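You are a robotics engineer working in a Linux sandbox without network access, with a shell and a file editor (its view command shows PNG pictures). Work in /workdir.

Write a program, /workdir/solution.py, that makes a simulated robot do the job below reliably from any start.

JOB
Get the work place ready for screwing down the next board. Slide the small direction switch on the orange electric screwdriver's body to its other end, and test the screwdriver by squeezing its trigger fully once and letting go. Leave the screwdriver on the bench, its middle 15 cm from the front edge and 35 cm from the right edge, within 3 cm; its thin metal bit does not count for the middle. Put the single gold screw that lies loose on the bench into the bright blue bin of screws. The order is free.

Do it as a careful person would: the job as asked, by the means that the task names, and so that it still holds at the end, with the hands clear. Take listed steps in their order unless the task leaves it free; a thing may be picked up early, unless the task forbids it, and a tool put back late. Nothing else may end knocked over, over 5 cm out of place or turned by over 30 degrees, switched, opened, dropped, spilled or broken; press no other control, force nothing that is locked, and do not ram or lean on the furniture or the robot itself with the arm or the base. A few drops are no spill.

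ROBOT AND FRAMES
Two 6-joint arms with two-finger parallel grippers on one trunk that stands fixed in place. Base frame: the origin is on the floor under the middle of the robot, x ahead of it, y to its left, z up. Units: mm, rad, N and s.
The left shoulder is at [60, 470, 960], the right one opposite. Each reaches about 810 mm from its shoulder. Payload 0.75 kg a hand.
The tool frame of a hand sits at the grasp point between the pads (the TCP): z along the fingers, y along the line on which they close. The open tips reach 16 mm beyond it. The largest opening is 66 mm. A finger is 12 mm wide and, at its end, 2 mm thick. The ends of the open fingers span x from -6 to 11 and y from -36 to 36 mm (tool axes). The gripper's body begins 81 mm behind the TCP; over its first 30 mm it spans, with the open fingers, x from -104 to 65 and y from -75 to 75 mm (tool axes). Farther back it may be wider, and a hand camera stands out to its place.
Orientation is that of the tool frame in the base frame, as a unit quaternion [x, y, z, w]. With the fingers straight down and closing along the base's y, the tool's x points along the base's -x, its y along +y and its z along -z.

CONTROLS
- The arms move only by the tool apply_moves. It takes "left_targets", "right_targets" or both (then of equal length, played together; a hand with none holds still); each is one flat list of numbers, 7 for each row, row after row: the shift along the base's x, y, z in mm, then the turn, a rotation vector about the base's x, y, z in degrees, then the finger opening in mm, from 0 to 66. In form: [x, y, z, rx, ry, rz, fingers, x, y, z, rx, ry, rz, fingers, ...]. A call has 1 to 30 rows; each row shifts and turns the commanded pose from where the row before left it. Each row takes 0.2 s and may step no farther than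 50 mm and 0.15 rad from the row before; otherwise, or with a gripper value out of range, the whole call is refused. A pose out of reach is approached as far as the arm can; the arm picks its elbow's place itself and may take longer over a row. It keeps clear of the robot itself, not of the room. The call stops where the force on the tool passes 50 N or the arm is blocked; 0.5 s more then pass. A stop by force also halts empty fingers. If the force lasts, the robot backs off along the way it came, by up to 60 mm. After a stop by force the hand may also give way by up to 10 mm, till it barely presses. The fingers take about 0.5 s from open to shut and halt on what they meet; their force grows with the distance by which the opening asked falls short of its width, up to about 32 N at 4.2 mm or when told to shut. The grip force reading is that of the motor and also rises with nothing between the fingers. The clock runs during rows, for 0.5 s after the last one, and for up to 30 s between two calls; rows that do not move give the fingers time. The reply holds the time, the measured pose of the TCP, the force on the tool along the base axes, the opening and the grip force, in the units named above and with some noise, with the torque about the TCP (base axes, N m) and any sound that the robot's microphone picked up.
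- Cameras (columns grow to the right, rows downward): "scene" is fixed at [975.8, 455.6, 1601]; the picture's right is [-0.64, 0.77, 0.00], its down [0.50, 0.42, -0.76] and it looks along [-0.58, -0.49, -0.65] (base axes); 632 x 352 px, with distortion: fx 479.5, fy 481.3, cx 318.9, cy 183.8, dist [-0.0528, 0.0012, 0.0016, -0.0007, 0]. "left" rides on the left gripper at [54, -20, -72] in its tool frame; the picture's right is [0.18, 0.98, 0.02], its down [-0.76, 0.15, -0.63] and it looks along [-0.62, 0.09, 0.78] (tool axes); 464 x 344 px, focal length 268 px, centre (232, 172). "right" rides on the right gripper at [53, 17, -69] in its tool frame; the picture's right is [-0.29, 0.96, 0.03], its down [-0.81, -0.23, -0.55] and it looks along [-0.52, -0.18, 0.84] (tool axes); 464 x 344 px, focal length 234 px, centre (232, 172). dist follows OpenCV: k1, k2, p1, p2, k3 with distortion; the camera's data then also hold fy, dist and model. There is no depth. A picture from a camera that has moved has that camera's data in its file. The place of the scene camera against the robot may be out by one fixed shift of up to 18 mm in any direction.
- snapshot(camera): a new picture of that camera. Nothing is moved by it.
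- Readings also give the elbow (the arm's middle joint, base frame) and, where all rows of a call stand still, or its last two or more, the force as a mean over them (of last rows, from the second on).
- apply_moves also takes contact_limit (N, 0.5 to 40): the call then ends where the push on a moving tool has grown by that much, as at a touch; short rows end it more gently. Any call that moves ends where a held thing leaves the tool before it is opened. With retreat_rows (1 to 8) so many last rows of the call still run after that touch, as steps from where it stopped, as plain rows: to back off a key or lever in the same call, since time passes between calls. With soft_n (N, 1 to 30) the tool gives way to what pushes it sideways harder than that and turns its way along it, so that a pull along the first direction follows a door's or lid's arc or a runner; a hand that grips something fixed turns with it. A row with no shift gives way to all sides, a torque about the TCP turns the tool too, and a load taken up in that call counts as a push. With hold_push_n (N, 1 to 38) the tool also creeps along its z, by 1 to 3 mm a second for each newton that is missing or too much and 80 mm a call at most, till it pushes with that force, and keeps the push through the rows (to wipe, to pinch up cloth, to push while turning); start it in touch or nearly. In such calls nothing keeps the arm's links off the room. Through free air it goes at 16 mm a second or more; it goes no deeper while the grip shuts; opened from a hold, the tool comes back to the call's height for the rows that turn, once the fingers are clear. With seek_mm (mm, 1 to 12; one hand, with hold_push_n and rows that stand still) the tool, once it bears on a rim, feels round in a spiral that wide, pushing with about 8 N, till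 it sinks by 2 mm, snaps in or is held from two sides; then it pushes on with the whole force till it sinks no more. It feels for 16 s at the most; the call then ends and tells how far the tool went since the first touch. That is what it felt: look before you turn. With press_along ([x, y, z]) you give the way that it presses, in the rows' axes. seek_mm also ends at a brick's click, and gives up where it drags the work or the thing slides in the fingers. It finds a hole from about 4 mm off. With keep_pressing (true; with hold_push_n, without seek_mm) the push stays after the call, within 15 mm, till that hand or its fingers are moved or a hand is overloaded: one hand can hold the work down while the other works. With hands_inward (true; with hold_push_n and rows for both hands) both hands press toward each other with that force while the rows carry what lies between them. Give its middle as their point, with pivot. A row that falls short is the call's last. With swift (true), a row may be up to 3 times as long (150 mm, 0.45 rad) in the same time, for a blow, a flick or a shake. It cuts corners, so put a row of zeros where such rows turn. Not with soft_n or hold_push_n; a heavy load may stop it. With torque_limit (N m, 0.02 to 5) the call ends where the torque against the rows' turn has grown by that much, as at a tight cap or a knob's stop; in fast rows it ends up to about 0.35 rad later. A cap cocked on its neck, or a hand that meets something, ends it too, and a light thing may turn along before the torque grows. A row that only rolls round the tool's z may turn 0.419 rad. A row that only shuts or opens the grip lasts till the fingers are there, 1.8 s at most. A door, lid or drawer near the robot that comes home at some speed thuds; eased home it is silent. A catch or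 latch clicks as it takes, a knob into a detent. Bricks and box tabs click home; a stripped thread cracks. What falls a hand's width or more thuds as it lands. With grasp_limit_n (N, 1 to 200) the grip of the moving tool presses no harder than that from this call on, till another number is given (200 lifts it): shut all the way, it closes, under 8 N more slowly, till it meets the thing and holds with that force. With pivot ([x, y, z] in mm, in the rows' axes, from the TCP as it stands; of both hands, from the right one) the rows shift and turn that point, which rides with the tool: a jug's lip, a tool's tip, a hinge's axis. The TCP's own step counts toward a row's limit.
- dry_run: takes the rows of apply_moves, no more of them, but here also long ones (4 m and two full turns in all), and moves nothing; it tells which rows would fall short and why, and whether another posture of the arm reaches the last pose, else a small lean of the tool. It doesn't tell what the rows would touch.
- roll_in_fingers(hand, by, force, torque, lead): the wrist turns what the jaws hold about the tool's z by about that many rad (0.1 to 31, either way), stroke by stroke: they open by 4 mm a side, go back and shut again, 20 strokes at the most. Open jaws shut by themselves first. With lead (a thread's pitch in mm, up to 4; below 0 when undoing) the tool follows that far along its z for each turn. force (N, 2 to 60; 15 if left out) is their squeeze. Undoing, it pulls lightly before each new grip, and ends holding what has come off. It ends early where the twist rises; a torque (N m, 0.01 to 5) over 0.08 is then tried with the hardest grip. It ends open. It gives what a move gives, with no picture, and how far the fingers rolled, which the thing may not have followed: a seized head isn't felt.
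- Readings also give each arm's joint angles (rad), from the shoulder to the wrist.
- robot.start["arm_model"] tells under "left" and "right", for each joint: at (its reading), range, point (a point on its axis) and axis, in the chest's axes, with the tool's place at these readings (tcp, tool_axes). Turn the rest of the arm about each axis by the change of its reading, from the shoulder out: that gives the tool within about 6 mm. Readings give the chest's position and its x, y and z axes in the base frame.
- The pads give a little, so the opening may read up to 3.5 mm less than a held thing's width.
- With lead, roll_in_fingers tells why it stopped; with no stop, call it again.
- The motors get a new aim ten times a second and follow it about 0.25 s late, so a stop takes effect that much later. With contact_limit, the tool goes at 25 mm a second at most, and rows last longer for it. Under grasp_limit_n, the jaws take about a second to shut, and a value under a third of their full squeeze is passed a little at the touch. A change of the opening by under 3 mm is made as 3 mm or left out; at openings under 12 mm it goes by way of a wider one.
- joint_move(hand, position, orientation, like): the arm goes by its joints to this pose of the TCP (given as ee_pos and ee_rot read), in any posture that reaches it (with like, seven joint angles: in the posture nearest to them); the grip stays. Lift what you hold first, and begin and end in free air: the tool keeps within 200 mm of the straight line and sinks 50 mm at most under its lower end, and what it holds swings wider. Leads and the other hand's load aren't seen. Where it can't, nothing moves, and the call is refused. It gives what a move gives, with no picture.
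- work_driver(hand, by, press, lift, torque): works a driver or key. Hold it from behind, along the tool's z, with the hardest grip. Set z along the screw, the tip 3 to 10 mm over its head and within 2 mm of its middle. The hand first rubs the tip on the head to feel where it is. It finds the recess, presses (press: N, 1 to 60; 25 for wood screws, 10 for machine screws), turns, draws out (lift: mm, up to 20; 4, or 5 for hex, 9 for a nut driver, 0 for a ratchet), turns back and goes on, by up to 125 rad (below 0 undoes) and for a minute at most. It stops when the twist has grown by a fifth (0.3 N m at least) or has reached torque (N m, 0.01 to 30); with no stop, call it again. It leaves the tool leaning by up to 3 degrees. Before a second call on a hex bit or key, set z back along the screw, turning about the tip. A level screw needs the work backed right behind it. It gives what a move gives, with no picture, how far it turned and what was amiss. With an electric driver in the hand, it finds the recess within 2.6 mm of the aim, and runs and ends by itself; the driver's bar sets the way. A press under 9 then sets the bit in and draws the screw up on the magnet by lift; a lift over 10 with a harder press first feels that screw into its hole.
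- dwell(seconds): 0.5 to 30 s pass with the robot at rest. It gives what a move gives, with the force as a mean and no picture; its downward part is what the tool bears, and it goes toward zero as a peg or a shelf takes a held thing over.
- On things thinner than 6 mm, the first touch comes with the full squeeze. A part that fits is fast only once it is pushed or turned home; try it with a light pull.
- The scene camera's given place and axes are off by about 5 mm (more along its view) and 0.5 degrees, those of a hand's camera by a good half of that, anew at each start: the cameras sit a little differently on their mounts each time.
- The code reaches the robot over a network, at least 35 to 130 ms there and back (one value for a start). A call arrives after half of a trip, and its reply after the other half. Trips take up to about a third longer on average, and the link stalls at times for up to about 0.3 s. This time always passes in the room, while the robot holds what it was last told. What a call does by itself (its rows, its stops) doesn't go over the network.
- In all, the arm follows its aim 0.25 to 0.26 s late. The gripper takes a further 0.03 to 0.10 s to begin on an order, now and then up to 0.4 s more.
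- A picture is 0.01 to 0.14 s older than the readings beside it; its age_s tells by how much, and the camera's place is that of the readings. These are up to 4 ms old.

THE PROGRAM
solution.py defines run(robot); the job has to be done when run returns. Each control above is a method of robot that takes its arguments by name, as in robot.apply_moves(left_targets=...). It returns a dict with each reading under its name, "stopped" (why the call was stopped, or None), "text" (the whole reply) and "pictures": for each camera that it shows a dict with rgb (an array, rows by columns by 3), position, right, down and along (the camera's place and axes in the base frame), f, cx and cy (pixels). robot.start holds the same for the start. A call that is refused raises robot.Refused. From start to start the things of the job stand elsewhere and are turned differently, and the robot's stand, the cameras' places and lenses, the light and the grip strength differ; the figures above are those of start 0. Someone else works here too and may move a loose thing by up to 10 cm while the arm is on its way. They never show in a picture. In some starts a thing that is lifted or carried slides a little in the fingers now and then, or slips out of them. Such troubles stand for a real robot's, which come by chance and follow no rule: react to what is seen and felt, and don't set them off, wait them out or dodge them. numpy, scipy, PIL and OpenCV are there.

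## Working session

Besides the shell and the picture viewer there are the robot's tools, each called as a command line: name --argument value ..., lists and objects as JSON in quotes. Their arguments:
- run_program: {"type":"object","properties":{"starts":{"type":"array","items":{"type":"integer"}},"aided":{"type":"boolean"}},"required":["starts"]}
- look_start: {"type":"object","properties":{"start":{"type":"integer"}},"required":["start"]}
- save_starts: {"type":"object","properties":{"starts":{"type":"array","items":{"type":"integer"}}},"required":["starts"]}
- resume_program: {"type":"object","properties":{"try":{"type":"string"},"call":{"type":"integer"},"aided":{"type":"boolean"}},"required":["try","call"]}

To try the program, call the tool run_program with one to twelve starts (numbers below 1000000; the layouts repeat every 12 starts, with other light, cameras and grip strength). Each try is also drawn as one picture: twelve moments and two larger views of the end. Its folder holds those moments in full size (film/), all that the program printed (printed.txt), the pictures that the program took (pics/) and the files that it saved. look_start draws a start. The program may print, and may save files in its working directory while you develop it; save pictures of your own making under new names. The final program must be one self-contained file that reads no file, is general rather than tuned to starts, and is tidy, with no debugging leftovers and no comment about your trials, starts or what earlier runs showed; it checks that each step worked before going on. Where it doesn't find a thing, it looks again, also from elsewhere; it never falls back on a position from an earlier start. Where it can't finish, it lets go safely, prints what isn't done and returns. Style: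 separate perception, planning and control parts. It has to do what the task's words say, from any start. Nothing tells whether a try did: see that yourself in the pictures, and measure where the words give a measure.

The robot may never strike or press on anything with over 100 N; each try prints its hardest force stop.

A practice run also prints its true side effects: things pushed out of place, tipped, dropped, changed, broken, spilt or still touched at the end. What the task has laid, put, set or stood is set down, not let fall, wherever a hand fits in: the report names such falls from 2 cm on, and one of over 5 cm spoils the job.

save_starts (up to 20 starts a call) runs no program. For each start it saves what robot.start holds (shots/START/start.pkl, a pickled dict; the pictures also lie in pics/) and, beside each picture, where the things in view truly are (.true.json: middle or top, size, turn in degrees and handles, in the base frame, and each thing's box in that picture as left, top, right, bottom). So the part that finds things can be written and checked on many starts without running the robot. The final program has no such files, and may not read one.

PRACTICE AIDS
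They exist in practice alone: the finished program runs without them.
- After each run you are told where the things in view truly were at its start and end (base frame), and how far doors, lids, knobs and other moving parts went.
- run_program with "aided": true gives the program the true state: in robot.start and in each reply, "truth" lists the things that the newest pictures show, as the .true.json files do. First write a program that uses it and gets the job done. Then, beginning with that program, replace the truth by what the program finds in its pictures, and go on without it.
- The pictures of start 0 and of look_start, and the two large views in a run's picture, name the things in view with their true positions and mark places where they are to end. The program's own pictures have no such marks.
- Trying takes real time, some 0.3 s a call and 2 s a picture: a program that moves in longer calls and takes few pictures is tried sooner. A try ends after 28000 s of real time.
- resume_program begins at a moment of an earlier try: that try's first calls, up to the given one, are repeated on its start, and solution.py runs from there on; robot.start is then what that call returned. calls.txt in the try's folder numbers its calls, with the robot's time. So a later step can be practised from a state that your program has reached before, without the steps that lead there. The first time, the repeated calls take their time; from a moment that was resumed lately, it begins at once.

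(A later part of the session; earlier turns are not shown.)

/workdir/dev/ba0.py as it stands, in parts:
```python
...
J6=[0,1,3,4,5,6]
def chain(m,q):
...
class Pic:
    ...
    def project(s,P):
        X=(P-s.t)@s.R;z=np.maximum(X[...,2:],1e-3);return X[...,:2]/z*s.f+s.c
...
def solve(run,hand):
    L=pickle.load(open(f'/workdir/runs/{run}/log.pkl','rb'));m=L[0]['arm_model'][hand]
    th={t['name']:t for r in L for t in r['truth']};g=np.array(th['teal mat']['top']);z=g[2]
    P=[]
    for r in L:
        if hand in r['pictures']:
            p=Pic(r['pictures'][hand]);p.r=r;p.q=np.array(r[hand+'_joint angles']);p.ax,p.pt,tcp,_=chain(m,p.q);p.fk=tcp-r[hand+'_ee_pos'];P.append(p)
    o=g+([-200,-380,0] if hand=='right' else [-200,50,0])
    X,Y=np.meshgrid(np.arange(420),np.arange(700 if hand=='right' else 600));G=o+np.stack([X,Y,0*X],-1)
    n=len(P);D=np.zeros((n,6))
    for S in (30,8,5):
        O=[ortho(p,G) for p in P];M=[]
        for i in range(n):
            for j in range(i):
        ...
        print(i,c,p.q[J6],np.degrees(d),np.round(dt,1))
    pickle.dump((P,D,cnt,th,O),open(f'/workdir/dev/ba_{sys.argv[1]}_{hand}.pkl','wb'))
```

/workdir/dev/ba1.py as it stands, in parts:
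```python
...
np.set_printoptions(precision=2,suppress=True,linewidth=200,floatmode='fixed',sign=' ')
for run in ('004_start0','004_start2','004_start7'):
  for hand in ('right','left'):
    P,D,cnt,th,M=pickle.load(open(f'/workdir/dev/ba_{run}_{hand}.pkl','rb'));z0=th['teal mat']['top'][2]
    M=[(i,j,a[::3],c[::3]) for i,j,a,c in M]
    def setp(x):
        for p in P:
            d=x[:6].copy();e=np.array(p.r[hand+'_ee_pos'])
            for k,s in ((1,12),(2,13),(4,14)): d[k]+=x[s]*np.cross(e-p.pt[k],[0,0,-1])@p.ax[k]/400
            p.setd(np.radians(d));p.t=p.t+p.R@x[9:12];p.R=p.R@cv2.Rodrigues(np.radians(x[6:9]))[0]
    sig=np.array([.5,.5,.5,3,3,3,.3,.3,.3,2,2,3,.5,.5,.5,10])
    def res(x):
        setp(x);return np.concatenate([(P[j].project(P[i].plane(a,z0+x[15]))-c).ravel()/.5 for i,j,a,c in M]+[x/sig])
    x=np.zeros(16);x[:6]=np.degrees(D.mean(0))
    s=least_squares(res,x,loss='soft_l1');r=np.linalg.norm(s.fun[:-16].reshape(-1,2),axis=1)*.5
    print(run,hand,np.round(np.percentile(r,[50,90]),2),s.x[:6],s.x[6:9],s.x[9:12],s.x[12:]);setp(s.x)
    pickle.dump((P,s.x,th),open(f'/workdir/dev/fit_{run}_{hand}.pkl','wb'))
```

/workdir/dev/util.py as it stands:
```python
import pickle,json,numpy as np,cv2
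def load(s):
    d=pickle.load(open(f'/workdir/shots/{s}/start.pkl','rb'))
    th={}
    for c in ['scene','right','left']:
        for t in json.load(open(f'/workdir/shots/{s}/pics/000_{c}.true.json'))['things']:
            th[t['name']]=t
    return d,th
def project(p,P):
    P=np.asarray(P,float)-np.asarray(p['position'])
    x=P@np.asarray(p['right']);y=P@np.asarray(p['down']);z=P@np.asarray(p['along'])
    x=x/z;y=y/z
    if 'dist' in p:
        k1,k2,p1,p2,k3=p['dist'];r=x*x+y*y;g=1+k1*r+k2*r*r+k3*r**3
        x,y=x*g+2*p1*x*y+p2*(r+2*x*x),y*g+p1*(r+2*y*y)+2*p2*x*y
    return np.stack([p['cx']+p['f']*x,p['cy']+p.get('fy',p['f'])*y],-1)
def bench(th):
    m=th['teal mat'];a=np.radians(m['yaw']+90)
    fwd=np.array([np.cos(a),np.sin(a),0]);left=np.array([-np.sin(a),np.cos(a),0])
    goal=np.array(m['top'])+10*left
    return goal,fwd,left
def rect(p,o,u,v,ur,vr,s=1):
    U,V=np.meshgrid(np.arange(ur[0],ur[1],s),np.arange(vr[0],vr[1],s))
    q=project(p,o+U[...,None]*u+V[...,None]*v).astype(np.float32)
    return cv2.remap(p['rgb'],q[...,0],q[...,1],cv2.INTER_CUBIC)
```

```bash
cd /workdir; cat > dev/fing.py <<'E'
import sys;sys.path.insert(0,'/workdir/dev')
from util import *
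from ba0 import Pic
from scipy.spatial.transform import Rotation as Rot
from scipy.optimize import least_squares
from scipy.ndimage import map_coordinates as mc
np.set_printoptions(precision=2,suppress=True,linewidth=200)
def segs(m,o):
    xa,xb,za,zb,y0,dx,dy,ex,th=m;out=[]
    for s in(-1,1):
        y=s*(o/2+y0);A=np.array([xa,y,za]);B=np.array([xb,y,zb]);A2=A+[0,s*th,0]
        for a,b in((A2+20*np.array([dx,s*dy,-1]),A2),(A,B),(B,B+20*np.array([ex,0,-1]))): out.append((a,b) if s<0 else (b,a))
    return np.array(out)
def samples(p,m,t):
    S=p.project(segs(m,p.o)-t);u=np.linspace(.15,.85,10)
    d=S[:,1]-S[:,0];n=np.stack([d[:,1],-d[:,0]],1)/np.linalg.norm(d,axis=1)[:,None]
    return S[:,None,0]+u[None,:,None]*d[:,None],n,S
def edges(p,m,t,w):
    q,n,_=samples(p,m,t);k=np.arange(-w,w+.01,.25)
    Q=q[:,:,None]+k[None,None,:,None]*n[:,None,None]
    f=lambda Q:mc(p.g,[Q[...,1],Q[...,0]],order=1,mode='nearest')
    g=f(Q+n[:,None,None])-f(Q-n[:,None,None]);i=g.argmax(2)
    return q+k[i][...,None]*n[:,None],g.max(2)
P=[]
for s in range(40):
    d,th=load(s)
    for h in('left','right'):
        p=Pic(d['pictures'][h]);R=Rot.from_quat(d[h+'_ee_rot']).as_matrix();p.t=(p.t-d[h+'_ee_pos'])@R;p.R=R.T@p.R;p.o=d[h+'_opening']
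        p.g=cv2.GaussianBlur(p.rgb.astype(np.float32).max(2),(0,0),.7);P.append(p)
print('mounts',np.min([np.abs(p.t) for p in P],0),np.max([np.abs(p.t) for p in P],0))
m=np.array([8,-3,16,16,0,.2,.45,-.15,1.]);T=np.zeros((len(P),3))
for it in range(6):
    if it<3:
      for i,p in enumerate(P):
        q,n,_=samples(p,m,np.zeros(3));g=np.log(cv2.GaussianBlur(p.g,(0,0),1.5)+10)
        sh=np.stack(np.meshgrid(np.arange(-20,21),np.arange(-20,21)),-1).reshape(-1,1,1,2)
        f=lambda Q:mc(g,[Q[...,1],Q[...,0]],order=1,mode='nearest')
        sc=(f(q+sh+2*n[:,None])-f(q+sh-2*n[:,None])).mean((1,2));b=sh[sc.argmax(),0,0]
        T[i]=-p.R[:,:2]@b*100/p.f
    E=[edges(p,m,t,6 if it<3 else 3) for p,t in zip(P,T)]
    def res(x):
        out=[]
        for p,t,(e,w) in zip(P,x[9:].reshape(-1,3),E):
            _,n,S=samples(p,x[:9],t);out+=[(((e-S[:,None,0])*n[:,None]).sum(2)*(w>10)).ravel()/.5,t/6]
        return np.concatenate(out)
    s=least_squares(res,np.r_[m,T.ravel()],loss='soft_l1',max_nfev=8);m=s.x[:9];T=s.x[9:].reshape(-1,3)
    print(m,T.mean(0),T.std(0),np.abs(T).max(0),np.percentile(np.abs(s.fun),[50,90,99])*.5)
print((np.array([p.R.T@t for p,t in zip(P,T)])).std(0), T[::2].mean(0),T[1::2].mean(0))
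E
time python3 dev/fing.py
```

```text
mounts [44.37  5.51 68.18] [56.11 20.45 74.37]
[ 7.67 -2.26 16.62 16.7   0.15  0.16  0.58 -0.21  1.44] [-0.21 -0.16 -0.2 ] [1.67 1.94 1.32] [4.59 5.5  4.13] [0.58 2.63 5.01]
[ 7.58 -2.36 17.   17.28  0.31  0.18  0.52 -0.2   1.55] [-0.12 -0.01 -0.09] [1.95 1.96 2.  ] [5.57 5.7  5.97] [0.34 1.53 4.91]
[ 7.39 -2.46 17.63 17.97  0.51  0.13  0.67 -0.2   1.7 ] [ 0.02 -0.04  0.01] [1.89 2.02 1.58] [5.81 5.8  4.8 ] [0.57 2.23 5.14]
[ 7.46 -2.56 17.65 17.93  0.52  0.2   0.44 -0.18  1.7 ] [ 0.02 -0.03  0.01] [1.86 2.01 1.6 ] [5.7  5.76 4.87] [0.44 1.92 3.15]
[ 7.52 -2.49 17.49 17.57  0.43  0.2   0.43 -0.19  1.87] [0.02 0.01 0.01] [2.02 1.96 2.27] [6.01 5.55 6.13] [0.27 1.11 3.  ]
[ 7.52 -2.44 17.38 17.46  0.42  0.2   0.43 -0.18  2.04] [0.02 0.05 0.02] [2.1  1.94 2.46] [6.13 5.61 6.25] [0.27 1.05 2.79]
[1.89 1.92 2.64] [-0.28 -0.15  0.66] [ 0.31  0.25 -0.63]
real	0m36.106s
user	0m42.987s
sys	0m0.439s
```

```bash
cd /workdir; python3 - <<'E'
s=open('dev/fing.py').read()
s=s.replace("m=np.array([8,-3,16,16,0,.2,.45,-.15,1.])","m=np.array([7.5,-2.4,17.4,17.4,.4,.2,.43,-.18,2.])").replace("if it<3:\n","if it<1:\n").replace("6 if it<3 else 3","7 if it<3 else 3").replace("max_nfev=8","max_nfev=15,x_scale='jac'")
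s+='''
R=np.abs(s.fun.reshape(len(P),-1)[:,:60]).reshape(-1,6,10)*.5
print((s.fun.reshape(len(P),-1)[:,:60].reshape(-1,6,10)*.5).mean(0))
print(np.sort(R.mean((1,2))))
out=[]
for i in list(np.argsort(-R.mean((1,2)))[:6])+[0,1,2]:
    p=P[i];S=p.project(segs(m,p.o)-T[i]);k=2;im=cv2.resize(p.rgb,None,fx=k,fy=k,interpolation=cv2.INTER_CUBIC)
    for a,b in S: cv2.line(im,tuple(np.round((a+.5)*k-.5).astype(int)),tuple(np.round((b+.5)*k-.5).astype(int)),(255,0,0))
    c=(S[[1,4]].mean((0,1))*k).astype(int);out.append(im[c[1]-100:c[1]+140,c[0]-270:c[0]+270])
cv2.imwrite('/workdir/pics/a.png',np.vstack([np.hstack(out[i:i+3]) for i in(0,3,6)])[...,::-1])
'''
open('dev/fing.py','w').write(s)
E
time python3 dev/fing.py
```

```text
mounts [44.37  5.51 68.18] [56.11 20.45 74.37]
[ 7.57 -2.37 17.41 17.5   0.43  0.21  0.42 -0.19  1.96] [-0.01  0.03  0.18] [2.22 1.91 2.67] [5.97 6.14 6.27] [0.29 1.08 5.31]
[ 9.09 -0.5  13.95 14.03 -0.78  0.21  0.43 -0.19  1.9 ] [-0.05  0.08 -0.02] [2.34 1.86 2.87] [6.59 5.14 6.39] [0.29 1.07 5.83]
[10.88  1.65 10.4  10.46 -2.12  0.2   0.43 -0.19  1.76] [ 0.04  0.09 -0.06] [2.31 2.   2.82] [7.19 4.75 8.  ] [0.28 1.07 5.72]
[10.93  1.62 10.45 10.5  -2.09  0.2   0.44 -0.18  1.55] [ 0.04  0.1  -0.05] [2.31 1.99 2.81] [7.16 4.75 7.96] [0.28 1.02 3.  ]
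[10.88  1.61 10.46 10.52 -2.08  0.2   0.44 -0.18  1.63] [ 0.04  0.1  -0.05] [2.31 1.99 2.8 ] [7.16 4.74 8.  ] [0.27 1.01 2.95]
[10.9   1.61 10.45 10.5  -2.09  0.2   0.44 -0.18  1.61] [ 0.04  0.1  -0.05] [2.3  1.98 2.8 ] [7.18 4.74 8.  ] [0.26 1.   2.87]
[1.91 1.71 3.24] [-0.21  1.    0.47] [ 0.29 -0.79 -0.57]
[[ 0.12  0.08  0.07  0.03  0.04  0.07  0.03  0.13  0.11  0.15]
 [ 0.17  0.18  0.2   0.2   0.24  0.31  0.27  0.17  0.27  0.31]
 [ 0.24  0.07  0.07 -0.12 -0.16 -0.23 -0.13 -0.34 -0.37 -0.46]
 [-0.09 -0.05 -0.02  0.02  0.06 -0.04 -0.03 -0.05 -0.03 -0.09]
 [ 0.15  0.14  0.14  0.15  0.17  0.12  0.18  0.13  0.1   0.13]
 [-0.49 -0.41 -0.41 -0.22 -0.23 -0.14 -0.12 -0.07 -0.03  0.12]]
[0.22 0.23 0.24 0.3  0.31 0.31 0.32 0.33 0.33 0.34 0.34 0.34 0.34 0.35 0.36 0.36 0.36 0.36 0.37 0.37 0.38 0.38 0.38 0.38 0.38 0.38 0.39 0.39 0.39 0.39 0.4  0.4  0.41 0.42 0.42 0.42 0.43 0.43 0.43
 0.43 0.45 0.45 0.46 0.46 0.48 0.48 0.48 0.49 0.49 0.49 0.49 0.49 0.49 0.5  0.5  0.5  0.51 0.51 0.52 0.53 0.53 0.54 0.55 0.55 0.56 0.56 0.57 0.58 0.59 0.61 0.61 0.61 0.62 0.62 0.62 0.65 0.66 0.69
 0.7  0.76]
real	0m53.502s
user	1m4.443s
sys	0m0.351s
```

View /workdir/pics/a.png

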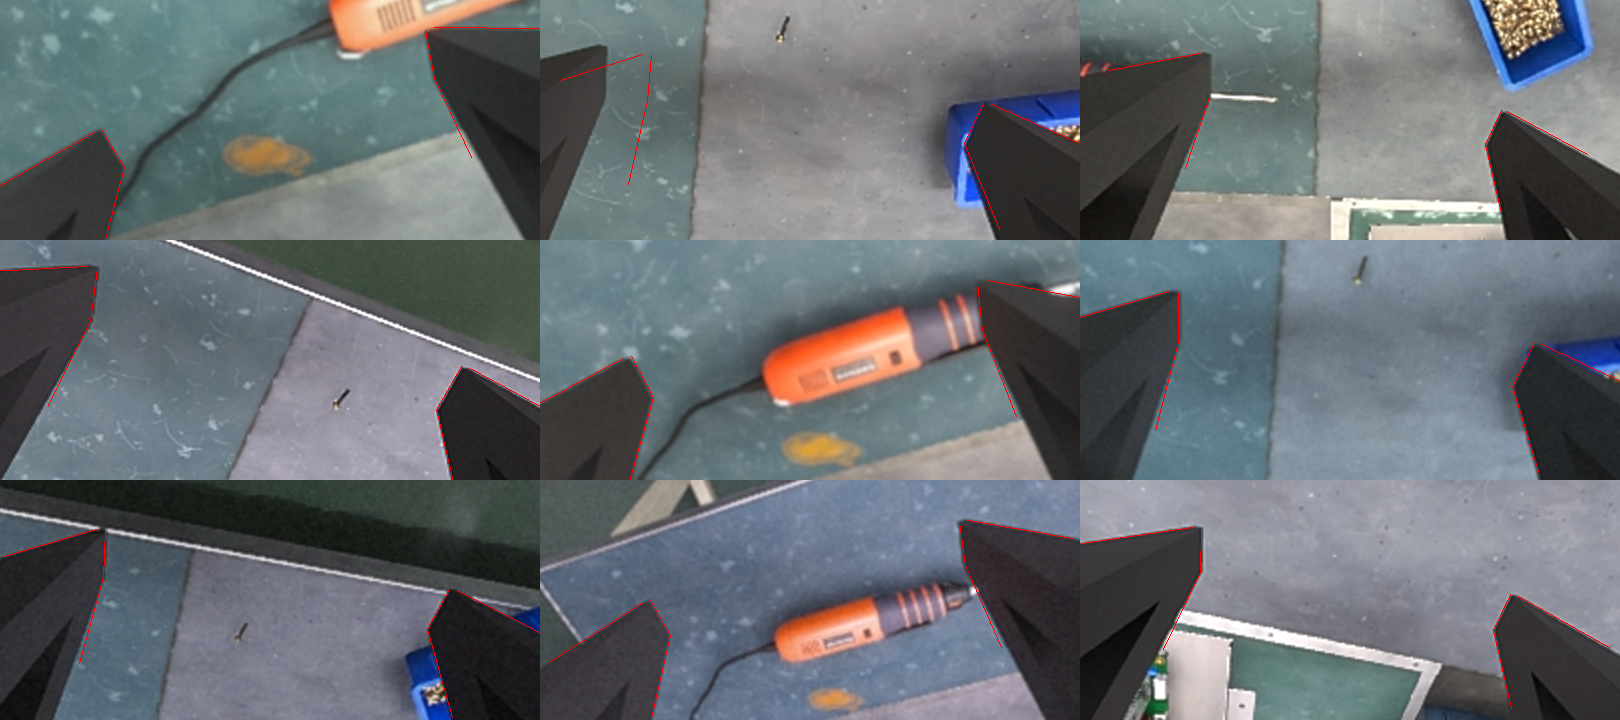

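```bash
cd /workdir; python3 - <<'E'
s=open('dev/fing.py').read()
s=s[:s.index("R=np.abs(s.fun")]
s=s.replace("xa,xb,za,zb,y0,dx,dy,ex,th=m;out=[]","xa,xb,ey,zb,y0,dx,dy,ex,th=m;out=[];za=zb=16").replace("np.array([ex,0,-1])","np.array([ex,s*ey,-1])").replace("[7.5,-2.4,17.4,17.4,.4,","[8.2,-1.6,0.05,17.4,0,")
s=s.replace("p.rgb.astype(np.float32).max(2),(0,0),.7)","np.minimum(p.rgb.astype(np.float32).max(2),130),(0,0),.7)")
s+='''
for run in ('004_start0','004_start2','004_start7'):
  L=pickle.load(open(f'/workdir/runs/{run}/log.pkl','rb'))
  for h in('right','left'):
    X=[r for r in L if h in r['pictures']]
    for d in [X[0],X[3]]+X[-4:-1]:
        p=Pic(d['pictures'][h]);R=Rot.from_quat(d[h+'_ee_rot']).as_matrix();p.t=(p.t-d[h+'_ee_pos'])@R;p.R=R.T@p.R;p.o=d[h+'_opening']
        p.g=cv2.GaussianBlur(np.minimum(130,p.rgb.astype(np.float32).max(2)),(0,0),.7);t=np.zeros(3)
        for w in (14,7,3,3):
            e,g=edges(p,m,t,w)
            def res(t):
                _,n,S=samples(p,m,t);return np.r_[(((e-S[:,None,0])*n[:,None]).sum(2)*(g>10)).ravel()/.5,t/6]
            t=least_squares(res,t,loss='soft_l1').x
        print(run,h,p.o,t,p.t+t,np.median(np.abs(res(t)))*.5)
'''
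open('dev/fing.py','w').write(s)
E
time python3 dev/fing.py | tail -33
```

```text
[    8.08    -1.53     0.1  70999.64    -0.09     0.2      0.45    -0.36     2.51] [0.05 0.14 0.13] [2.45 1.8  3.  ] [7.97 4.14 8.44] [0.24 0.53 2.5 ]
[    8.09    -1.53     0.1  71024.5     -0.09     0.2      0.45    -0.36     2.48] [0.04 0.14 0.13] [2.45 1.8  3.  ] [7.97 4.11 8.44] [0.24 0.52 2.51]
[1.69 1.81 3.48] [-0.23  0.1   0.7 ] [ 0.32  0.18 -0.44]
004_start0 right 66.1 [0.33 0.36 1.24] [ 52.78  16.74 -67.75] 0.21837896758546194
004_start0 right 66.1 [0.09 0.38 1.46] [ 52.63  16.81 -67.53] 0.24706504912198346
004_start0 right 66.1 [0.27 0.21 1.08] [ 52.77  16.58 -68.01] 0.23124637078623378
004_start0 right 40.0 [-0.02  0.38  1.51] [ 52.61  16.88 -67.55] 0.2291299612463309
004_start0 right 19.9 [-0.04  0.4   1.79] [ 52.59  16.8  -67.28] 0.22399550443847893
004_start0 left 66.1 [ 1.09 -0.04 -1.56] [ 54.68 -20.33 -73.74] 0.04144354726503385
004_start0 left 66.1 [ 0.95 -0.07 -1.38] [ 54.81 -20.2  -73.62] 0.16509839862877596
004_start0 left 66.1 [ 1.07 -0.02 -1.17] [ 54.97 -19.98 -73.45] 0.23502290608812793
004_start0 left 40.0 [ 1.02 -0.39 -1.4 ] [ 54.87 -20.27 -73.59] 0.21320483396953982
004_start0 left 19.9 [ 1.03 -0.45 -1.14] [ 54.77 -20.23 -73.54] 0.22942140134547184
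004_start2 right 66.0 [1.46 2.77 0.03] [ 49.98  21.71 -69.13] 0.2133601915678307
004_start2 right 66.0 [ 1.31  2.52 -0.06] [ 49.95  21.53 -68.84] 0.2385114614255177
004_start2 right 66.0 [1.23 2.74 0.08] [ 49.86  21.65 -69.16] 0.22802655222657364
004_start2 right 39.9 [1.22 2.77 0.1 ] [ 49.91  21.48 -68.83] 0.24673079727863145
004_start2 right 20.1 [ 2.94  4.02 -3.67] [ 51.57  22.73 -72.61] 0.30534897687789186
004_start2 left 66.0 [-1.21 -2.72 -1.63] [ 51.78 -15.88 -75.8 ] 0.21964258098032996
004_start2 left 66.0 [-1.42 -2.6  -1.18] [ 51.73 -15.79 -75.77] 0.24554145192787713
004_start2 left 66.0 [-1.35 -2.69 -1.61] [ 51.67 -15.89 -76.01] 0.2527147111067678
004_start2 left 39.9 [-1.24 -2.82 -1.27] [ 51.62 -15.98 -75.68] 0.2389001272633262
004_start2 left 20.1 [-1.16 -2.75 -1.11] [ 51.76 -15.97 -75.51] 0.2554939197484186
004_start7 right 66.1 [-5.14 -2.84  1.81] [ 49.2    9.51 -68.66] 0.20743943585994895
004_start7 right 66.1 [-5.12 -3.    1.48] [ 49.19   9.34 -68.95] 0.2271509187254246
004_start7 right 66.1 [-4.97 -3.03  1.91] [ 49.23   9.43 -68.79] 0.2255074134455537
004_start7 right 39.9 [-5.2  -3.15  2.4 ] [ 49.22   9.28 -68.12] 0.25287597647981386
004_start7 right 19.9 [-5.32 -3.11  2.69] [ 49.1    9.32 -67.82] 0.24160352070360425
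004_start7 left 66.1 [-1.59  2.83  5.02] [ 46.63  -9.48 -65.28] 0.25281880217013253
004_start7 left 66.1 [-1.6   2.77  5.24] [ 46.7   -9.44 -65.13] 0.24072191925372488
004_start7 left 66.1 [-1.51  2.62  5.  ] [ 46.74  -9.39 -65.23] 0.24101731697951934
004_start7 left 39.9 [-1.66  2.69  5.26] [ 46.53  -9.4  -65.05] 0.22987369964130755
004_start7 left 19.9 [-1.77  2.81  5.84] [ 46.38  -9.45 -64.42] 0.2265918121962125
real	0m56.510s
user	1m7.665s
sys	0m0.335s
```

```bash
cd /workdir; cat > dev/fr.py <<'E'
import sys;sys.path.insert(0,'/workdir/dev')
from ba0 import *
from util import load
np.set_printoptions(precision=0,suppress=True,linewidth=200,floatmode='fixed',sign=' ')
print([load(s)[1].get('direction switch',{}).get('now') for s in range(40)])
print(set(tuple(load(s)[1]['electric screwdriver']['size']) for s in range(40)))
for run,h in (('004_start0','right'),('004_start7','right'),('004_start2','left')):
    L=pickle.load(open(f'/workdir/runs/{run}/log.pkl','rb'));m=L[0]['arm_model'][h];q0=np.array(L[0][h+'_joint angles'])
    for r in [r for r in L[1:] if h in r['pictures']][:18 if h=='right' else 9]:
        q=np.array(r[h+'_joint angles']);ax,pt,t,R=chain(m,q);p,C=r['cmd'][h];e=np.array(r[h+'_ee_pos'])
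        J=np.r_[np.cross(ax,t-pt).T,ax.T]
        d=np.linalg.solve(J,np.r_[p-e,(Rot.from_matrix(C)*Rot.from_quat(r[h+'_ee_rot']).inv()).as_rotvec()])
        print(' '.join('%5d'%x for x in (q-q0)[J6]*1000),'|',' '.join('%4d'%x for x in d*1000),'|',np.round(e-p),np.round(t-e));q0=q
    print()
E
python3 dev/fr.py
```

```text
[None, 0.0, None, None, None, None, 0.0, 0.0, 0.0, 0.0, 0.0, 0.0, 0.0, 0.0, None, None, 0.0, 0.0, 0.0, 0.0, 0.0, 0.0, 0.0, 0.0, None, 0.0, None, None, None, None, 0.0, 0.0, 0.0, 0.0, 0.0, 0.0, None, 0.0, None, 0.0]
{(240.0, 50.0, 44.0)}
 -567   157   171     7  -328  -519 |   -2   16  -21   -4   -1    2 | [-6.  1. -0.] [-0.  0. -0.]
  356   134  -180    -2    34   358 |    4   18  -26   -3   10    6 | [-4. -3. -0.] [-0.  0.  1.]
 -376   574  -804    48   552  -351 |  -13  119 -222   -6  127  -11 | [-8.  8. -1.] [ 0. -0.  1.]
   89    32   -49    34    16   104 |  170  344 -659   83  324  233 | [-10. -94.  -3.] [ 0. -0. -0.]
 -168  -375   673  -106  -603   567 |  185    9  -77   23   60  195 | [ -6. -93. -19.] [ 0.  0. -0.]
    4     0   -20   -19    34   794 |  182   11  -59   44   29  185 | [ -9. -95. -12.] [-0.  0. -0.]
  314    69  -149    -2    69   310 |  158  162 -275   42  102  162 | [-11. -94.  -2.] [-0.  0.  0.]
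 -135    20   278     0  -308  -122 |  165   93 -146   40   51  158 | [-11. -93.   3.] [-0.  0. -0.]
  -79    40   145    -2  -189   -71 |  169   65 -108   43   45  152 | [-13. -92.   2.] [ 0.  0.  0.]
  196    60   -90    -1    44   191 |  155  122 -229   47   93  138 | [-15. -94.  -2.] [-0.  0. -1.]
 -112    -2    52     1   -27  -106 |  158   45 -142   51   62  137 | [-14. -91. -16.] [ 0.  1. -0.]
  -14   -74   -54    14   117  -807 |  173   62 -188   35  104  163 | [-15. -95. -23.] [ 0. -0. -1.]
   -9    -7     0    31   -10  -800 |  185   65 -180   -1  104  186 | [-12. -94. -20.] [-0.  0. -1.]
   -4    21    97     0  -161    -7 |  191  100 -168   -9  101  197 | [-10. -95.   2.] [ 0. -0. -0.]
   56    15   -15    -1     6    56 |  188  116 -211   -5  122  195 | [-12. -97.  -2.] [-0. -0. -0.]
  -50     0    13     0    -4   -51 |  184   84 -168   -4  100  190 | [-12. -93.  -6.] [-0.  1. -0.]
  -60    -2    17     0    -7   -61 |  188   55 -133   -5   86  192 | [-12. -93. -10.] [ 0.  0.  0.]
   56     2    -1     0     0    55 |  188   82 -182   -4  108  193 | [-15. -95. -10.] [-0.  0. -0.]

 -317  -368   351     4     5  -365 |   -3   -9    7   -2    0   -7 | [ 2.  2.  0.] [ 0. -0.  0.]
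  441   253  -242    -4   -16   440 |    0   13   -9    2    2   -3 | [-2. -2.  1.] [ 0. -1. -0.]
 -583   276  -191    67   262  -578 |    2    6   -6   -6    2   -1 | [-2.  0.  1.] [ 0.  0. -0.]
  320   200  -288   103    48   339 |    4    6   -9    2    6    3 | [ 0. -2. -0.] [ 0. -0. -0.]
 -143  -346   455  -170  -393   608 |   -5  -23    8    2   -6    1 | [ 2.  2. -6.] [ 0. -0. -0.]
    3     0     0   -12     6   794 |   -6  -22    6   15  -10   -7 | [ 1. -0. -6.] [-0.  0. -0.]
  324   253  -354     0    88   324 |   -5   -6    5   13  -14   -4 | [-1. -1. -1.] [ 0. -0.  0.]
   10   274   -97     0  -165    12 |   -4   -4    0   14  -21   -6 | [-3. -3. -2.] [ 0. -0. -0.]
  -55     2   242    -2  -231   -52 |  -10  -32   11   14  -20  -18 | [ -4.  -0. -12.] [ 0.  0. -0.]
  139   212  -417     2   185   135 |   -5   -5    0   14  -15   -6 | [-2. -2. -2.] [ 0. -0. -0.]
  -77  -114   267    -2  -119   -74 |  -10  -46   14   16  -20  -15 | [ -4.  -1. -18.] [ 0. -0. -0.]
   -2   -70   -76     4   139  -788 |   -7  -35  -12   12    5  -11 | [ -4.  -2. -21.] [-0.  0. -0.]
   -5    -3    -4    10    -4  -789 |   -2  -31   -8    2    6   -9 | [ -2.  -1. -18.] [ 0.  0.  0.]
    0    15   102     0  -161    -5 |   -2   11   -8    0    3   -2 | [-1.  0.  4.] [ 0.  0.  0.]
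   40    72  -106     0    46    38 |    0   13  -30    2   17    0 | [-3. -3. -2.] [-0. -0. -1.]
  -39   -32   112     0   -46   -38 |   -4  -29  -11    1    5   -3 | [ -5.  -2. -18.] [ 0. -0. -0.]
  -46   -62   105     0   -46   -49 |   -2  -28   -8    1    6   -1 | [ -4.  -2. -16.] [-0.  0.  0.]
   41    20   -90     0    38    40 |    1   14  -29    3   15    3 | [-3. -4. -1.] [-0. -0.  0.]

 -182    45    85     3  -161  -248 |   -1   20  -15   -2   10   -7 | [-2.  0.  6.] [ 0.  0. -0.]
 -176  -302   520     4  -185  -181 |    0  -20    2   -5    0    0 | [ 0. -2. -8.] [-0. -1.  0.]
 -133   267  -453     1   162  -129 |    0   14  -14   -8    5   -3 | [-3. -0.  3.] [ 0.  0.  0.]
  129   398  -737     0   321   127 |   44 1049 -2064   -6 1039   53 | [-1. 32.  6.] [-0.  0.  0.]
  -21  -410  1142     0  -685   -24 |   47   58 -136   -6   52   50 | [ -6.  34. -10.] [ 0. -0. -0.]
    0    -2     0    -9     0   517 |   48   59 -136    0   53   56 | [ -5.  35. -10.] [ 0.  0.  0.]
   -7    -1    -2    21     9 -1047 |   55   59 -133  -19   41   58 | [-6. 35. -9.] [ 0. -0.  0.]
    0     8    62    -9  -114   515 |   56   99 -132  -14   50   69 | [-3. 34. 10.] [ 0.  1. -0.]
    0    13    12     0   -28     0 |   57   99 -133  -15   53   70 | [-2. 34. 11.] [ 0.  0. -0.]
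```

```bash
cd /workdir; cat > dev/fr.py <<'E'
import sys;sys.path.insert(0,'/workdir/dev')
from ba0 import *
np.set_printoptions(precision=2,suppress=True,linewidth=200,floatmode='fixed',sign=' ')
for run,h in (('004_start7','right'),):
    L=pickle.load(open(f'/workdir/runs/{run}/log.pkl','rb'));m=L[0]['arm_model'][h];q0=np.array(L[0][h+'_joint angles'])
    for r in [r for r in L[1:] if h in r['pictures']][:24]:
        q=np.array(r[h+'_joint angles']);ax,pt,t,R=chain(m,q);p,C=r['cmd'][h];e=np.array(r[h+'_ee_pos'])
        J=np.r_[np.cross(ax,t-pt).T,ax.T]
        d=np.linalg.solve(J,np.r_[p-e,(Rot.from_matrix(C)*Rot.from_quat(r[h+'_ee_rot']).inv()).as_rotvec()])
        tau=-J.T@np.r_[np.array(r[h+'_force'])/1000,r[h+'_wrist_torque']]
        print(' '.join('%5d'%x for x in (q-q0)[J6]*1000),'|',' '.join('%4d'%x for x in d*1000),'|',tau,int(np.linalg.norm((t-pt[0])[:2])));q0=q
E
python3 dev/fr.py
```

```text
 -317  -368   351     4     5  -365 |   -3   -9    7   -2    0   -7 | [-0.26  0.24  4.47 -0.15  2.99 -0.02] 244
  441   253  -242    -4   -16   440 |    0   13   -9    2    2   -3 | [ 0.46 -1.31 -4.93  0.18 -2.35  0.04] 322
 -583   276  -191    67   262  -578 |    2    6   -6   -6    2   -1 | [ 0.01 -0.78 -4.84  0.12 -2.27  0.02] 336
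  320   200  -288   103    48   339 |    4    6   -9    2    6    3 | [-0.40 -1.99 -5.56  0.48 -2.78 -0.02] 401
 -143  -346   455  -170  -393   608 |   -5  -23    8    2   -6    1 | [-0.04  0.12  5.14 -0.09  3.17  0.07] 355
    3     0     0   -12     6   794 |   -6  -22    6   15  -10   -7 | [-0.00 -0.71  1.95  0.04  1.86  0.04] 354
  324   253  -354     0    88   324 |   -5   -6    5   13  -14   -4 | [ 0.65 -2.14 -6.11  0.17 -3.37  0.02] 431
   10   274   -97     0  -165    12 |   -4   -4    0   14  -21   -6 | [ 0.04 -1.84 -6.28 -0.08 -4.57  0.04] 493
  -55     2   242    -2  -231   -52 |  -10  -32   11   14  -20  -18 | [-0.32  0.72  5.10 -0.19  3.21 -0.06] 468
  139   212  -417     2   185   135 |   -5   -5    0   14  -15   -6 | [ 0.03 -2.64 -6.84 -0.05 -4.70  0.05] 536
  -77  -114   267    -2  -119   -74 |  -10  -46   14   16  -20  -15 | [-0.11  0.62  6.28 -0.07  4.50 -0.04] 493
   -2   -70   -76     4   139  -788 |   -7  -35  -12   12    5  -11 | [-0.47 -3.74 -1.75 -0.13  0.63 -0.02] 493
   -5    -3    -4    10    -4  -789 |   -2  -31   -8    2    6   -9 | [-0.00 -0.15  4.67 -0.11  3.71 -0.03] 495
    0    15   102     0  -161    -5 |   -2   11   -8    0    3   -2 | [ 0.22  3.03  2.61  0.02  0.45 -0.05] 497
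   40    72  -106     0    46    38 |    0   13  -30    2   17    0 | [ 0.02 -2.27 -6.07 -0.03 -3.73  0.01] 513
  -39   -32   112     0   -46   -38 |   -4  -29  -11    1    5   -3 | [-0.79  0.54  6.12 -0.35  4.32 -0.05] 492
  -46   -62   105     0   -46   -49 |   -2  -28   -8    1    6   -1 | [ 0.01  0.94  6.35 -0.00  4.12 -0.01] 474
   41    20   -90     0    38    40 |    1   14  -29    3   15    3 | [ 0.45 -2.23 -6.33  0.16 -3.68  0.02] 493
   40   -30   110     0   -48    43 |    2  -26  -15    1   10    3 | [ 0.50  0.28  6.20  0.20  4.19  0.04] 470
  -35    30  -106     0    44   -34 |   -4   14  -33    3   18   -4 | [ 0.16 -2.08 -6.54 -0.00 -3.92 -0.06] 492
  -40    80  -145     0    65   -42 |   -2   13  -30    1   15   -1 | [-0.08 -2.31 -6.50 -0.11 -4.09 -0.06] 515
   33   -38   127     0   -55    33 |    2  -29  -12    2    6    5 | [ 0.43  0.45  6.17  0.18  4.37  0.03] 492
    0     0     0     5     0  -342 |    2  -28  -13   -4    7    0 | [ 0.51 -2.43 -0.44  0.07  0.98 -0.07] 492
    0    -2     0     0    -2   341 |    2  -26  -13   -4   10    7 | [ 0.37 -0.37  5.35  0.04  4.08  0.01] 492
```

```bash
cd /workdir; cat > solution.py <<'E'
import numpy as np, pickle, time, os
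from scipy.spatial.transform import Rotation as Rot
DOWN=np.diag([-1.,1,-1])
def yawR(d,pitch=0): return Rot.from_euler('ZY',[d,pitch],degrees=True).as_matrix()@DOWN
def run(robot):
    st={'r':robot.start}; out=open('o.txt','w')
    def pose(h): return np.array(st['r'][h+'_ee_pos']),Rot.from_quat(st['r'][h+'_ee_rot']).as_matrix()
    cmd={h:pose(h) for h in('left','right')}
    h='right'
    F=lambda v:' '.join('%5.1f'%x for x in v)
    def show(t):
        q,Q=pose(h);r=st['r']
        print(t,F(cmd[h][0]-c),'|',F(q-c),'|',F(np.degrees(Rot.from_matrix(Q@cmd[h][1].T).as_rotvec())),'|',F(r[h+'_force']),r['stopped'] or '',file=out,flush=True)
    def go(p,R,f=0,step=30,**k):
        p0,R0=cmd[h]; d=np.array(p)-p0; w=Rot.from_matrix(R@R0.T).as_rotvec()
        n=int(max(1,np.ceil(np.linalg.norm(d)/step),np.ceil(np.linalg.norm(w)/.13)))
        rows=(list(d/n)+list(np.degrees(w)/n)+[f])*n+[0,0,0,0,0,0,f]*1
        st['r']=robot.apply_moves(**{h+'_targets':[float(x) for x in rows]},**k); cmd[h]=(np.array(p,float),R);show('go')
    def by(*d,**k): go(cmd[h][0]+d,cmd[h][1],**k)
    def dwell(): st['r']=robot.dwell(seconds=3);show('dw')
    c=np.array([520,-80,850.])
    c=np.array([420,-180,850.])
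    go(c+[0,0,80],yawR(0));go(c,yawR(0));dwell()
    for i in range(2): by(0,0,-3)
    for i in range(6): by(0,0,6)
    dwell()
    for i in range(5): by(0,0,-6)
    for i in range(3): by(0,3,0)
    for i in range(4): by(0,-3,0)
    for i in range(3): by(3,0,0)
    for i in range(4): by(-3,0,0)
    by(0,0,-30)
    for i in range(9): by(0,0,-5)
    by(0,0,60);by(0,0,-25)
    by(0,0,-60,contact_limit=5);by(0,0,0);by(0,0,10);by(0,0,10);by(0,0,60);by(0,0,-30)
E
```

```text
(no output)
```

run_program --starts '[2]' --aided true

```text
start 2: the program ran to its end; ended at 56 s after 49 calls; force stops 0; side effects: none; picture: runs/006_start2/film.png
truly, at the start (base frame, mm): screwdriver trigger middle [528.0, -270.0, 805.0], turned to -0.0 degrees (shut 0.0, open 6.0); electric screwdriver middle [502.0, -316.0, 805.0], turned -94.0 degrees; teal mat top [487.0, -248.0, 783.0], turned -94.0 degrees; thin stray screw middle [427.0, 128.0, 785.0], turned -94.0 degrees; bright blue parts bin middle [538.0, 333.0, 806.0], turned -75.0 degrees; torque ring middle [506.0, -215.0, 805.0], turned to 0.0 degrees (shut -60.0, open 60.0); screwdriver bit middle [509.0, -173.0, 805.0], turned to -0.0 degrees (shut 0.0, open 360.0)
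truly, at the end (base frame, mm): screwdriver trigger middle [528.0, -270.0, 805.0], turned to -0.0 degrees (shut 0.0, open 6.0); electric screwdriver middle [502.0, -316.0, 805.0], turned -94.0 degrees; thin stray screw middle [427.0, 128.0, 785.0], turned -94.0 degrees; bright blue parts bin middle [538.0, 333.0, 806.0], turned -75.0 degrees; screwdriver bit middle [509.0, -173.0, 805.0], turned to -0.0 degrees (shut 0.0, open 360.0); torque ring middle [506.0, -215.0, 805.0], turned to 0.0 degrees (shut -60.0, open 60.0)
truly, parts that move: screwdriver trigger turns from 0 (shut) to 6 (open) degrees: -0 at the start, -0 to -0 on the way, -0 at the end; torque ring turns from -60 (shut) to 60 (open) degrees: 0 at the start, 0 to 0 on the way, 0 at the end; screwdriver bit turns from 0 (shut) to 360 (open) degrees: -0 at the start, -0 to -0 on the way, -0 at the end
```

```bash
cd /workdir; cat runs/005_start2/o.txt || cat $(ls -d runs/* | tail -1)/o.txt
```

```text
go   0.0   0.0  80.0 |  -4.4  -4.1  79.9 |  -0.1   0.1   0.1 | -12.9 -10.0  -1.4 
go   0.0   0.0   0.0 |   0.1  -0.6   3.9 |   0.5  -0.6   0.1 |   2.5   2.2   5.3 
dw   0.0   0.0   0.0 |   0.1  -0.6   3.9 |   0.5  -0.6   0.1 |   3.3   1.7   5.7 
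go   0.0   0.0  -3.0 |   0.4  -0.4   0.5 |   0.5  -0.6   0.1 |   2.4   1.7   4.6 
go   0.0   0.0  -6.0 |  -0.1  -0.6  -2.7 |   0.5  -0.6   0.1 |   2.7   1.5   5.7 
go   0.0   0.0   0.0 |  -1.2  -0.8  -2.8 |   0.2  -0.3   0.1 |   3.7   1.5   1.3 
go   0.0   0.0   6.0 |  -4.2  -3.0  -2.9 |  -0.5   0.5   0.1 |  -1.1  -1.7  -4.0 
go   0.0   0.0  12.0 |  -6.3  -4.7  -2.4 |  -1.0   1.1   0.1 |  -3.8  -2.6  -6.1 
go   0.0   0.0  18.0 |  -6.7  -5.1  -0.3 |  -1.3   1.5   0.1 |  -0.9  -0.3  -9.6 
go   0.0   0.0  24.0 |  -6.4  -4.4   6.5 |  -1.3   1.5   0.1 |  -0.4   0.4  -9.5 
go   0.0   0.0  30.0 |  -6.4  -4.7  12.1 |  -1.3   1.5   0.1 |  -0.7   0.1  -8.5 
dw   0.0   0.0  30.0 |  -6.4  -4.7  12.1 |  -1.3   1.5   0.1 |  -0.5   0.4  -9.2 
go   0.0   0.0  24.0 |  -4.9  -3.8  12.0 |  -1.0   1.1   0.1 |   2.7   3.6  -4.4 
go   0.0   0.0  18.0 |  -2.2  -2.2  11.9 |  -0.5   0.5   0.1 |   5.6   7.6   0.5 
go   0.0   0.0  12.0 |  -1.8  -1.6  10.0 |  -0.1   0.1   0.1 |   6.8   6.4   3.4 
go   0.0   0.0   6.0 |  -1.5  -1.6   7.5 |   0.2  -0.3   0.1 |   4.1   3.5   4.4 
go   0.0   0.0   0.0 |  -1.2  -1.2   3.2 |   0.3  -0.6   0.1 |   0.1   0.0   4.6 
go   0.0   3.0   0.0 |  -2.9  -0.2   0.1 |   0.2  -0.3   0.1 |  -7.3  -7.5   2.3 
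go   0.0   6.0   0.0 |  -3.1   2.6  -1.2 |   0.1  -0.2   0.1 | -12.7 -10.9  -0.3 
go   0.0   9.0   0.0 |  -2.8   5.0  -0.5 |   0.1  -0.2   0.1 | -12.1 -11.4   0.6 
go   0.0   6.0   0.0 |  -2.8   5.0  -0.5 |   0.1  -0.2   0.1 |  -4.9  -2.1   0.9 
go   0.0   3.0   0.0 |  -2.4   2.9  -1.4 |   0.0  -0.1   0.1 |   4.2   4.8   2.9 
go   0.0   0.0   0.0 |  -3.8  -0.9  -4.3 |  -0.3   0.3   0.1 |   8.2   7.1   1.1 
go   0.0  -3.0   0.0 |  -3.8  -3.7  -6.5 |  -0.3   0.3   0.1 |   9.2   7.9   0.6 
go   3.0  -3.0   0.0 |  -2.6  -5.1  -6.2 |  -0.3   0.3   0.1 |  -7.6  -5.3  -2.2 
go   6.0  -3.0   0.0 |   0.0  -5.8  -4.4 |  -0.2   0.2   0.1 | -10.4  -7.4  -2.6 
go   9.0  -3.0   0.0 |   3.0  -5.1  -1.8 |   0.0   0.0   0.1 | -10.1  -6.6  -1.0 
go   6.0  -3.0   0.0 |   3.0  -5.1  -1.8 |   0.0   0.0   0.1 |   0.0   1.0   1.8 
go   3.0  -3.0   0.0 |   0.9  -5.5  -3.7 |  -0.2   0.2   0.1 |   8.8   5.3   2.3 
go   0.0  -3.0   0.0 |  -1.5  -6.7  -6.2 |  -0.3   0.5   0.2 |   9.4   6.5  -0.3 
go  -3.0  -3.0   0.0 |  -6.1  -6.2  -9.5 |  -0.7   0.7   0.1 |  12.5   9.3  -1.9 
go  -3.0  -3.0 -30.0 |  -2.8  -3.6 -23.4 |   0.5  -0.6   0.2 |   2.8   2.3   5.8 
go  -3.0  -3.0 -35.0 |  -3.8  -4.3 -29.8 |   0.5  -0.5   0.2 |   0.4   0.1   5.9 
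go  -3.0  -3.0 -40.0 |  -3.2  -4.1 -34.4 |   0.5  -0.6   0.2 |   3.6   0.8   5.5 
go  -3.0  -3.0 -45.0 |  -3.8  -4.4 -40.3 |   0.5  -0.5   0.2 |   0.4   1.1   5.5 
go  -3.0  -3.0 -50.0 |  -3.6  -4.2 -45.7 |   0.5  -0.6   0.2 |   4.4   1.7   6.1 
go  -3.0  -3.0 -55.0 |  -4.5  -4.7 -51.2 |   0.5  -0.6   0.2 |   2.5   2.6   6.4 
go  -3.0  -3.0 -60.0 |  -4.3  -4.7 -51.3 |   0.5  -0.6   0.1 |   1.9   0.1  14.1 
go  -3.0  -3.0 -65.0 |  -4.2  -4.7 -51.4 |   0.5  -0.7   0.2 |  -0.4  -1.4  22.0 
go  -3.0  -3.0 -70.0 |  -4.0  -4.7 -51.4 |   0.5  -0.7   0.2 |  -2.7  -3.6  31.2 
go  -3.0  -3.0 -75.0 |  -3.8  -4.8 -51.6 |   0.6  -0.8   0.2 |  -6.7  -6.3  39.0 
go  -3.0  -3.0 -15.0 | -12.5 -10.8 -33.0 |  -1.3   1.5   0.1 |   0.4  -1.0  -8.6 
go  -3.0  -3.0 -40.0 |  -5.5  -5.1 -35.0 |   0.5  -0.6   0.1 |   3.3   1.2   5.9 
go  -3.0  -3.0 -100.0 |  -5.6  -5.3 -51.5 |   0.5  -0.7   0.1 |   2.4   2.8   4.1 stopped in row 1 (right hand): the force on the tool changed by as much as was asked; the commanded pose now lies on the row's line, as far along as the tool got
go  -3.0  -3.0 -100.0 |  -5.6  -5.3 -51.5 |   0.5  -0.7   0.1 |   3.3   2.1   5.2 
go  -3.0  -3.0 -90.0 |  -8.4  -7.8 -51.5 |  -0.2   0.2   0.1 |  -1.9  -1.7  -7.8 
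go  -3.0  -3.0 -80.0 |  -9.8  -8.7 -46.3 |  -0.6   0.7   0.1 |  -1.5  -1.6  -9.5 
go  -3.0  -3.0 -20.0 |  -6.2  -8.4  15.2 |  -0.6   0.7   0.2 |   0.0  -0.3  -8.6 
go  -3.0  -3.0 -50.0 |   0.4  -4.2   9.1 |   1.1  -1.4   0.2 |   2.5   2.3   5.8 cat: runs/005_start2/o.txt: No such file or directory
```

```bash
cd /workdir; cat > dev/shape.py <<'E'
import sys;sys.path.insert(0,'/workdir/dev')
from ba0 import *
P,x,th=pickle.load(open('/workdir/dev/fit_004_start7_right.pkl','rb'))
z=th['teal mat']['top'][2]+x[15];sw=np.array(th['direction switch']['centre']);a=-np.array(th['direction switch']['axis']);a/=np.linalg.norm(a);b=np.cross(a,[0,0,1]);o=sw-4*a;o[2]=z+22
k=4;S,T=np.meshgrid(np.arange(-135,150,1/k),np.arange(-32,36,1/k));out=[]
for i in (8,13,14,10,26,27):
    H=np.sqrt(np.maximum(22**2-T**2,0))
    q=P[i].project(o+S[...,None]*a+T[...,None]*b+H[...,None]*[0,0,1]).astype(np.float32)
    im=cv2.remap(P[i].rgb,q[...,0],q[...,1],cv2.INTER_CUBIC)
    for s in range(-120,141,20):
        for t in (-22,0,22): cv2.drawMarker(im,((s+135)*k,(t+32)*k),(0,255,0) if s else (255,255,0),markerSize=5)
    out.append(im)
cv2.imwrite('/workdir/pics/a.png',np.vstack([out[i] for i in (0,1,3,4)])[...,::-1])
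E
python3 dev/shape.py
```

```text
(no output)
```

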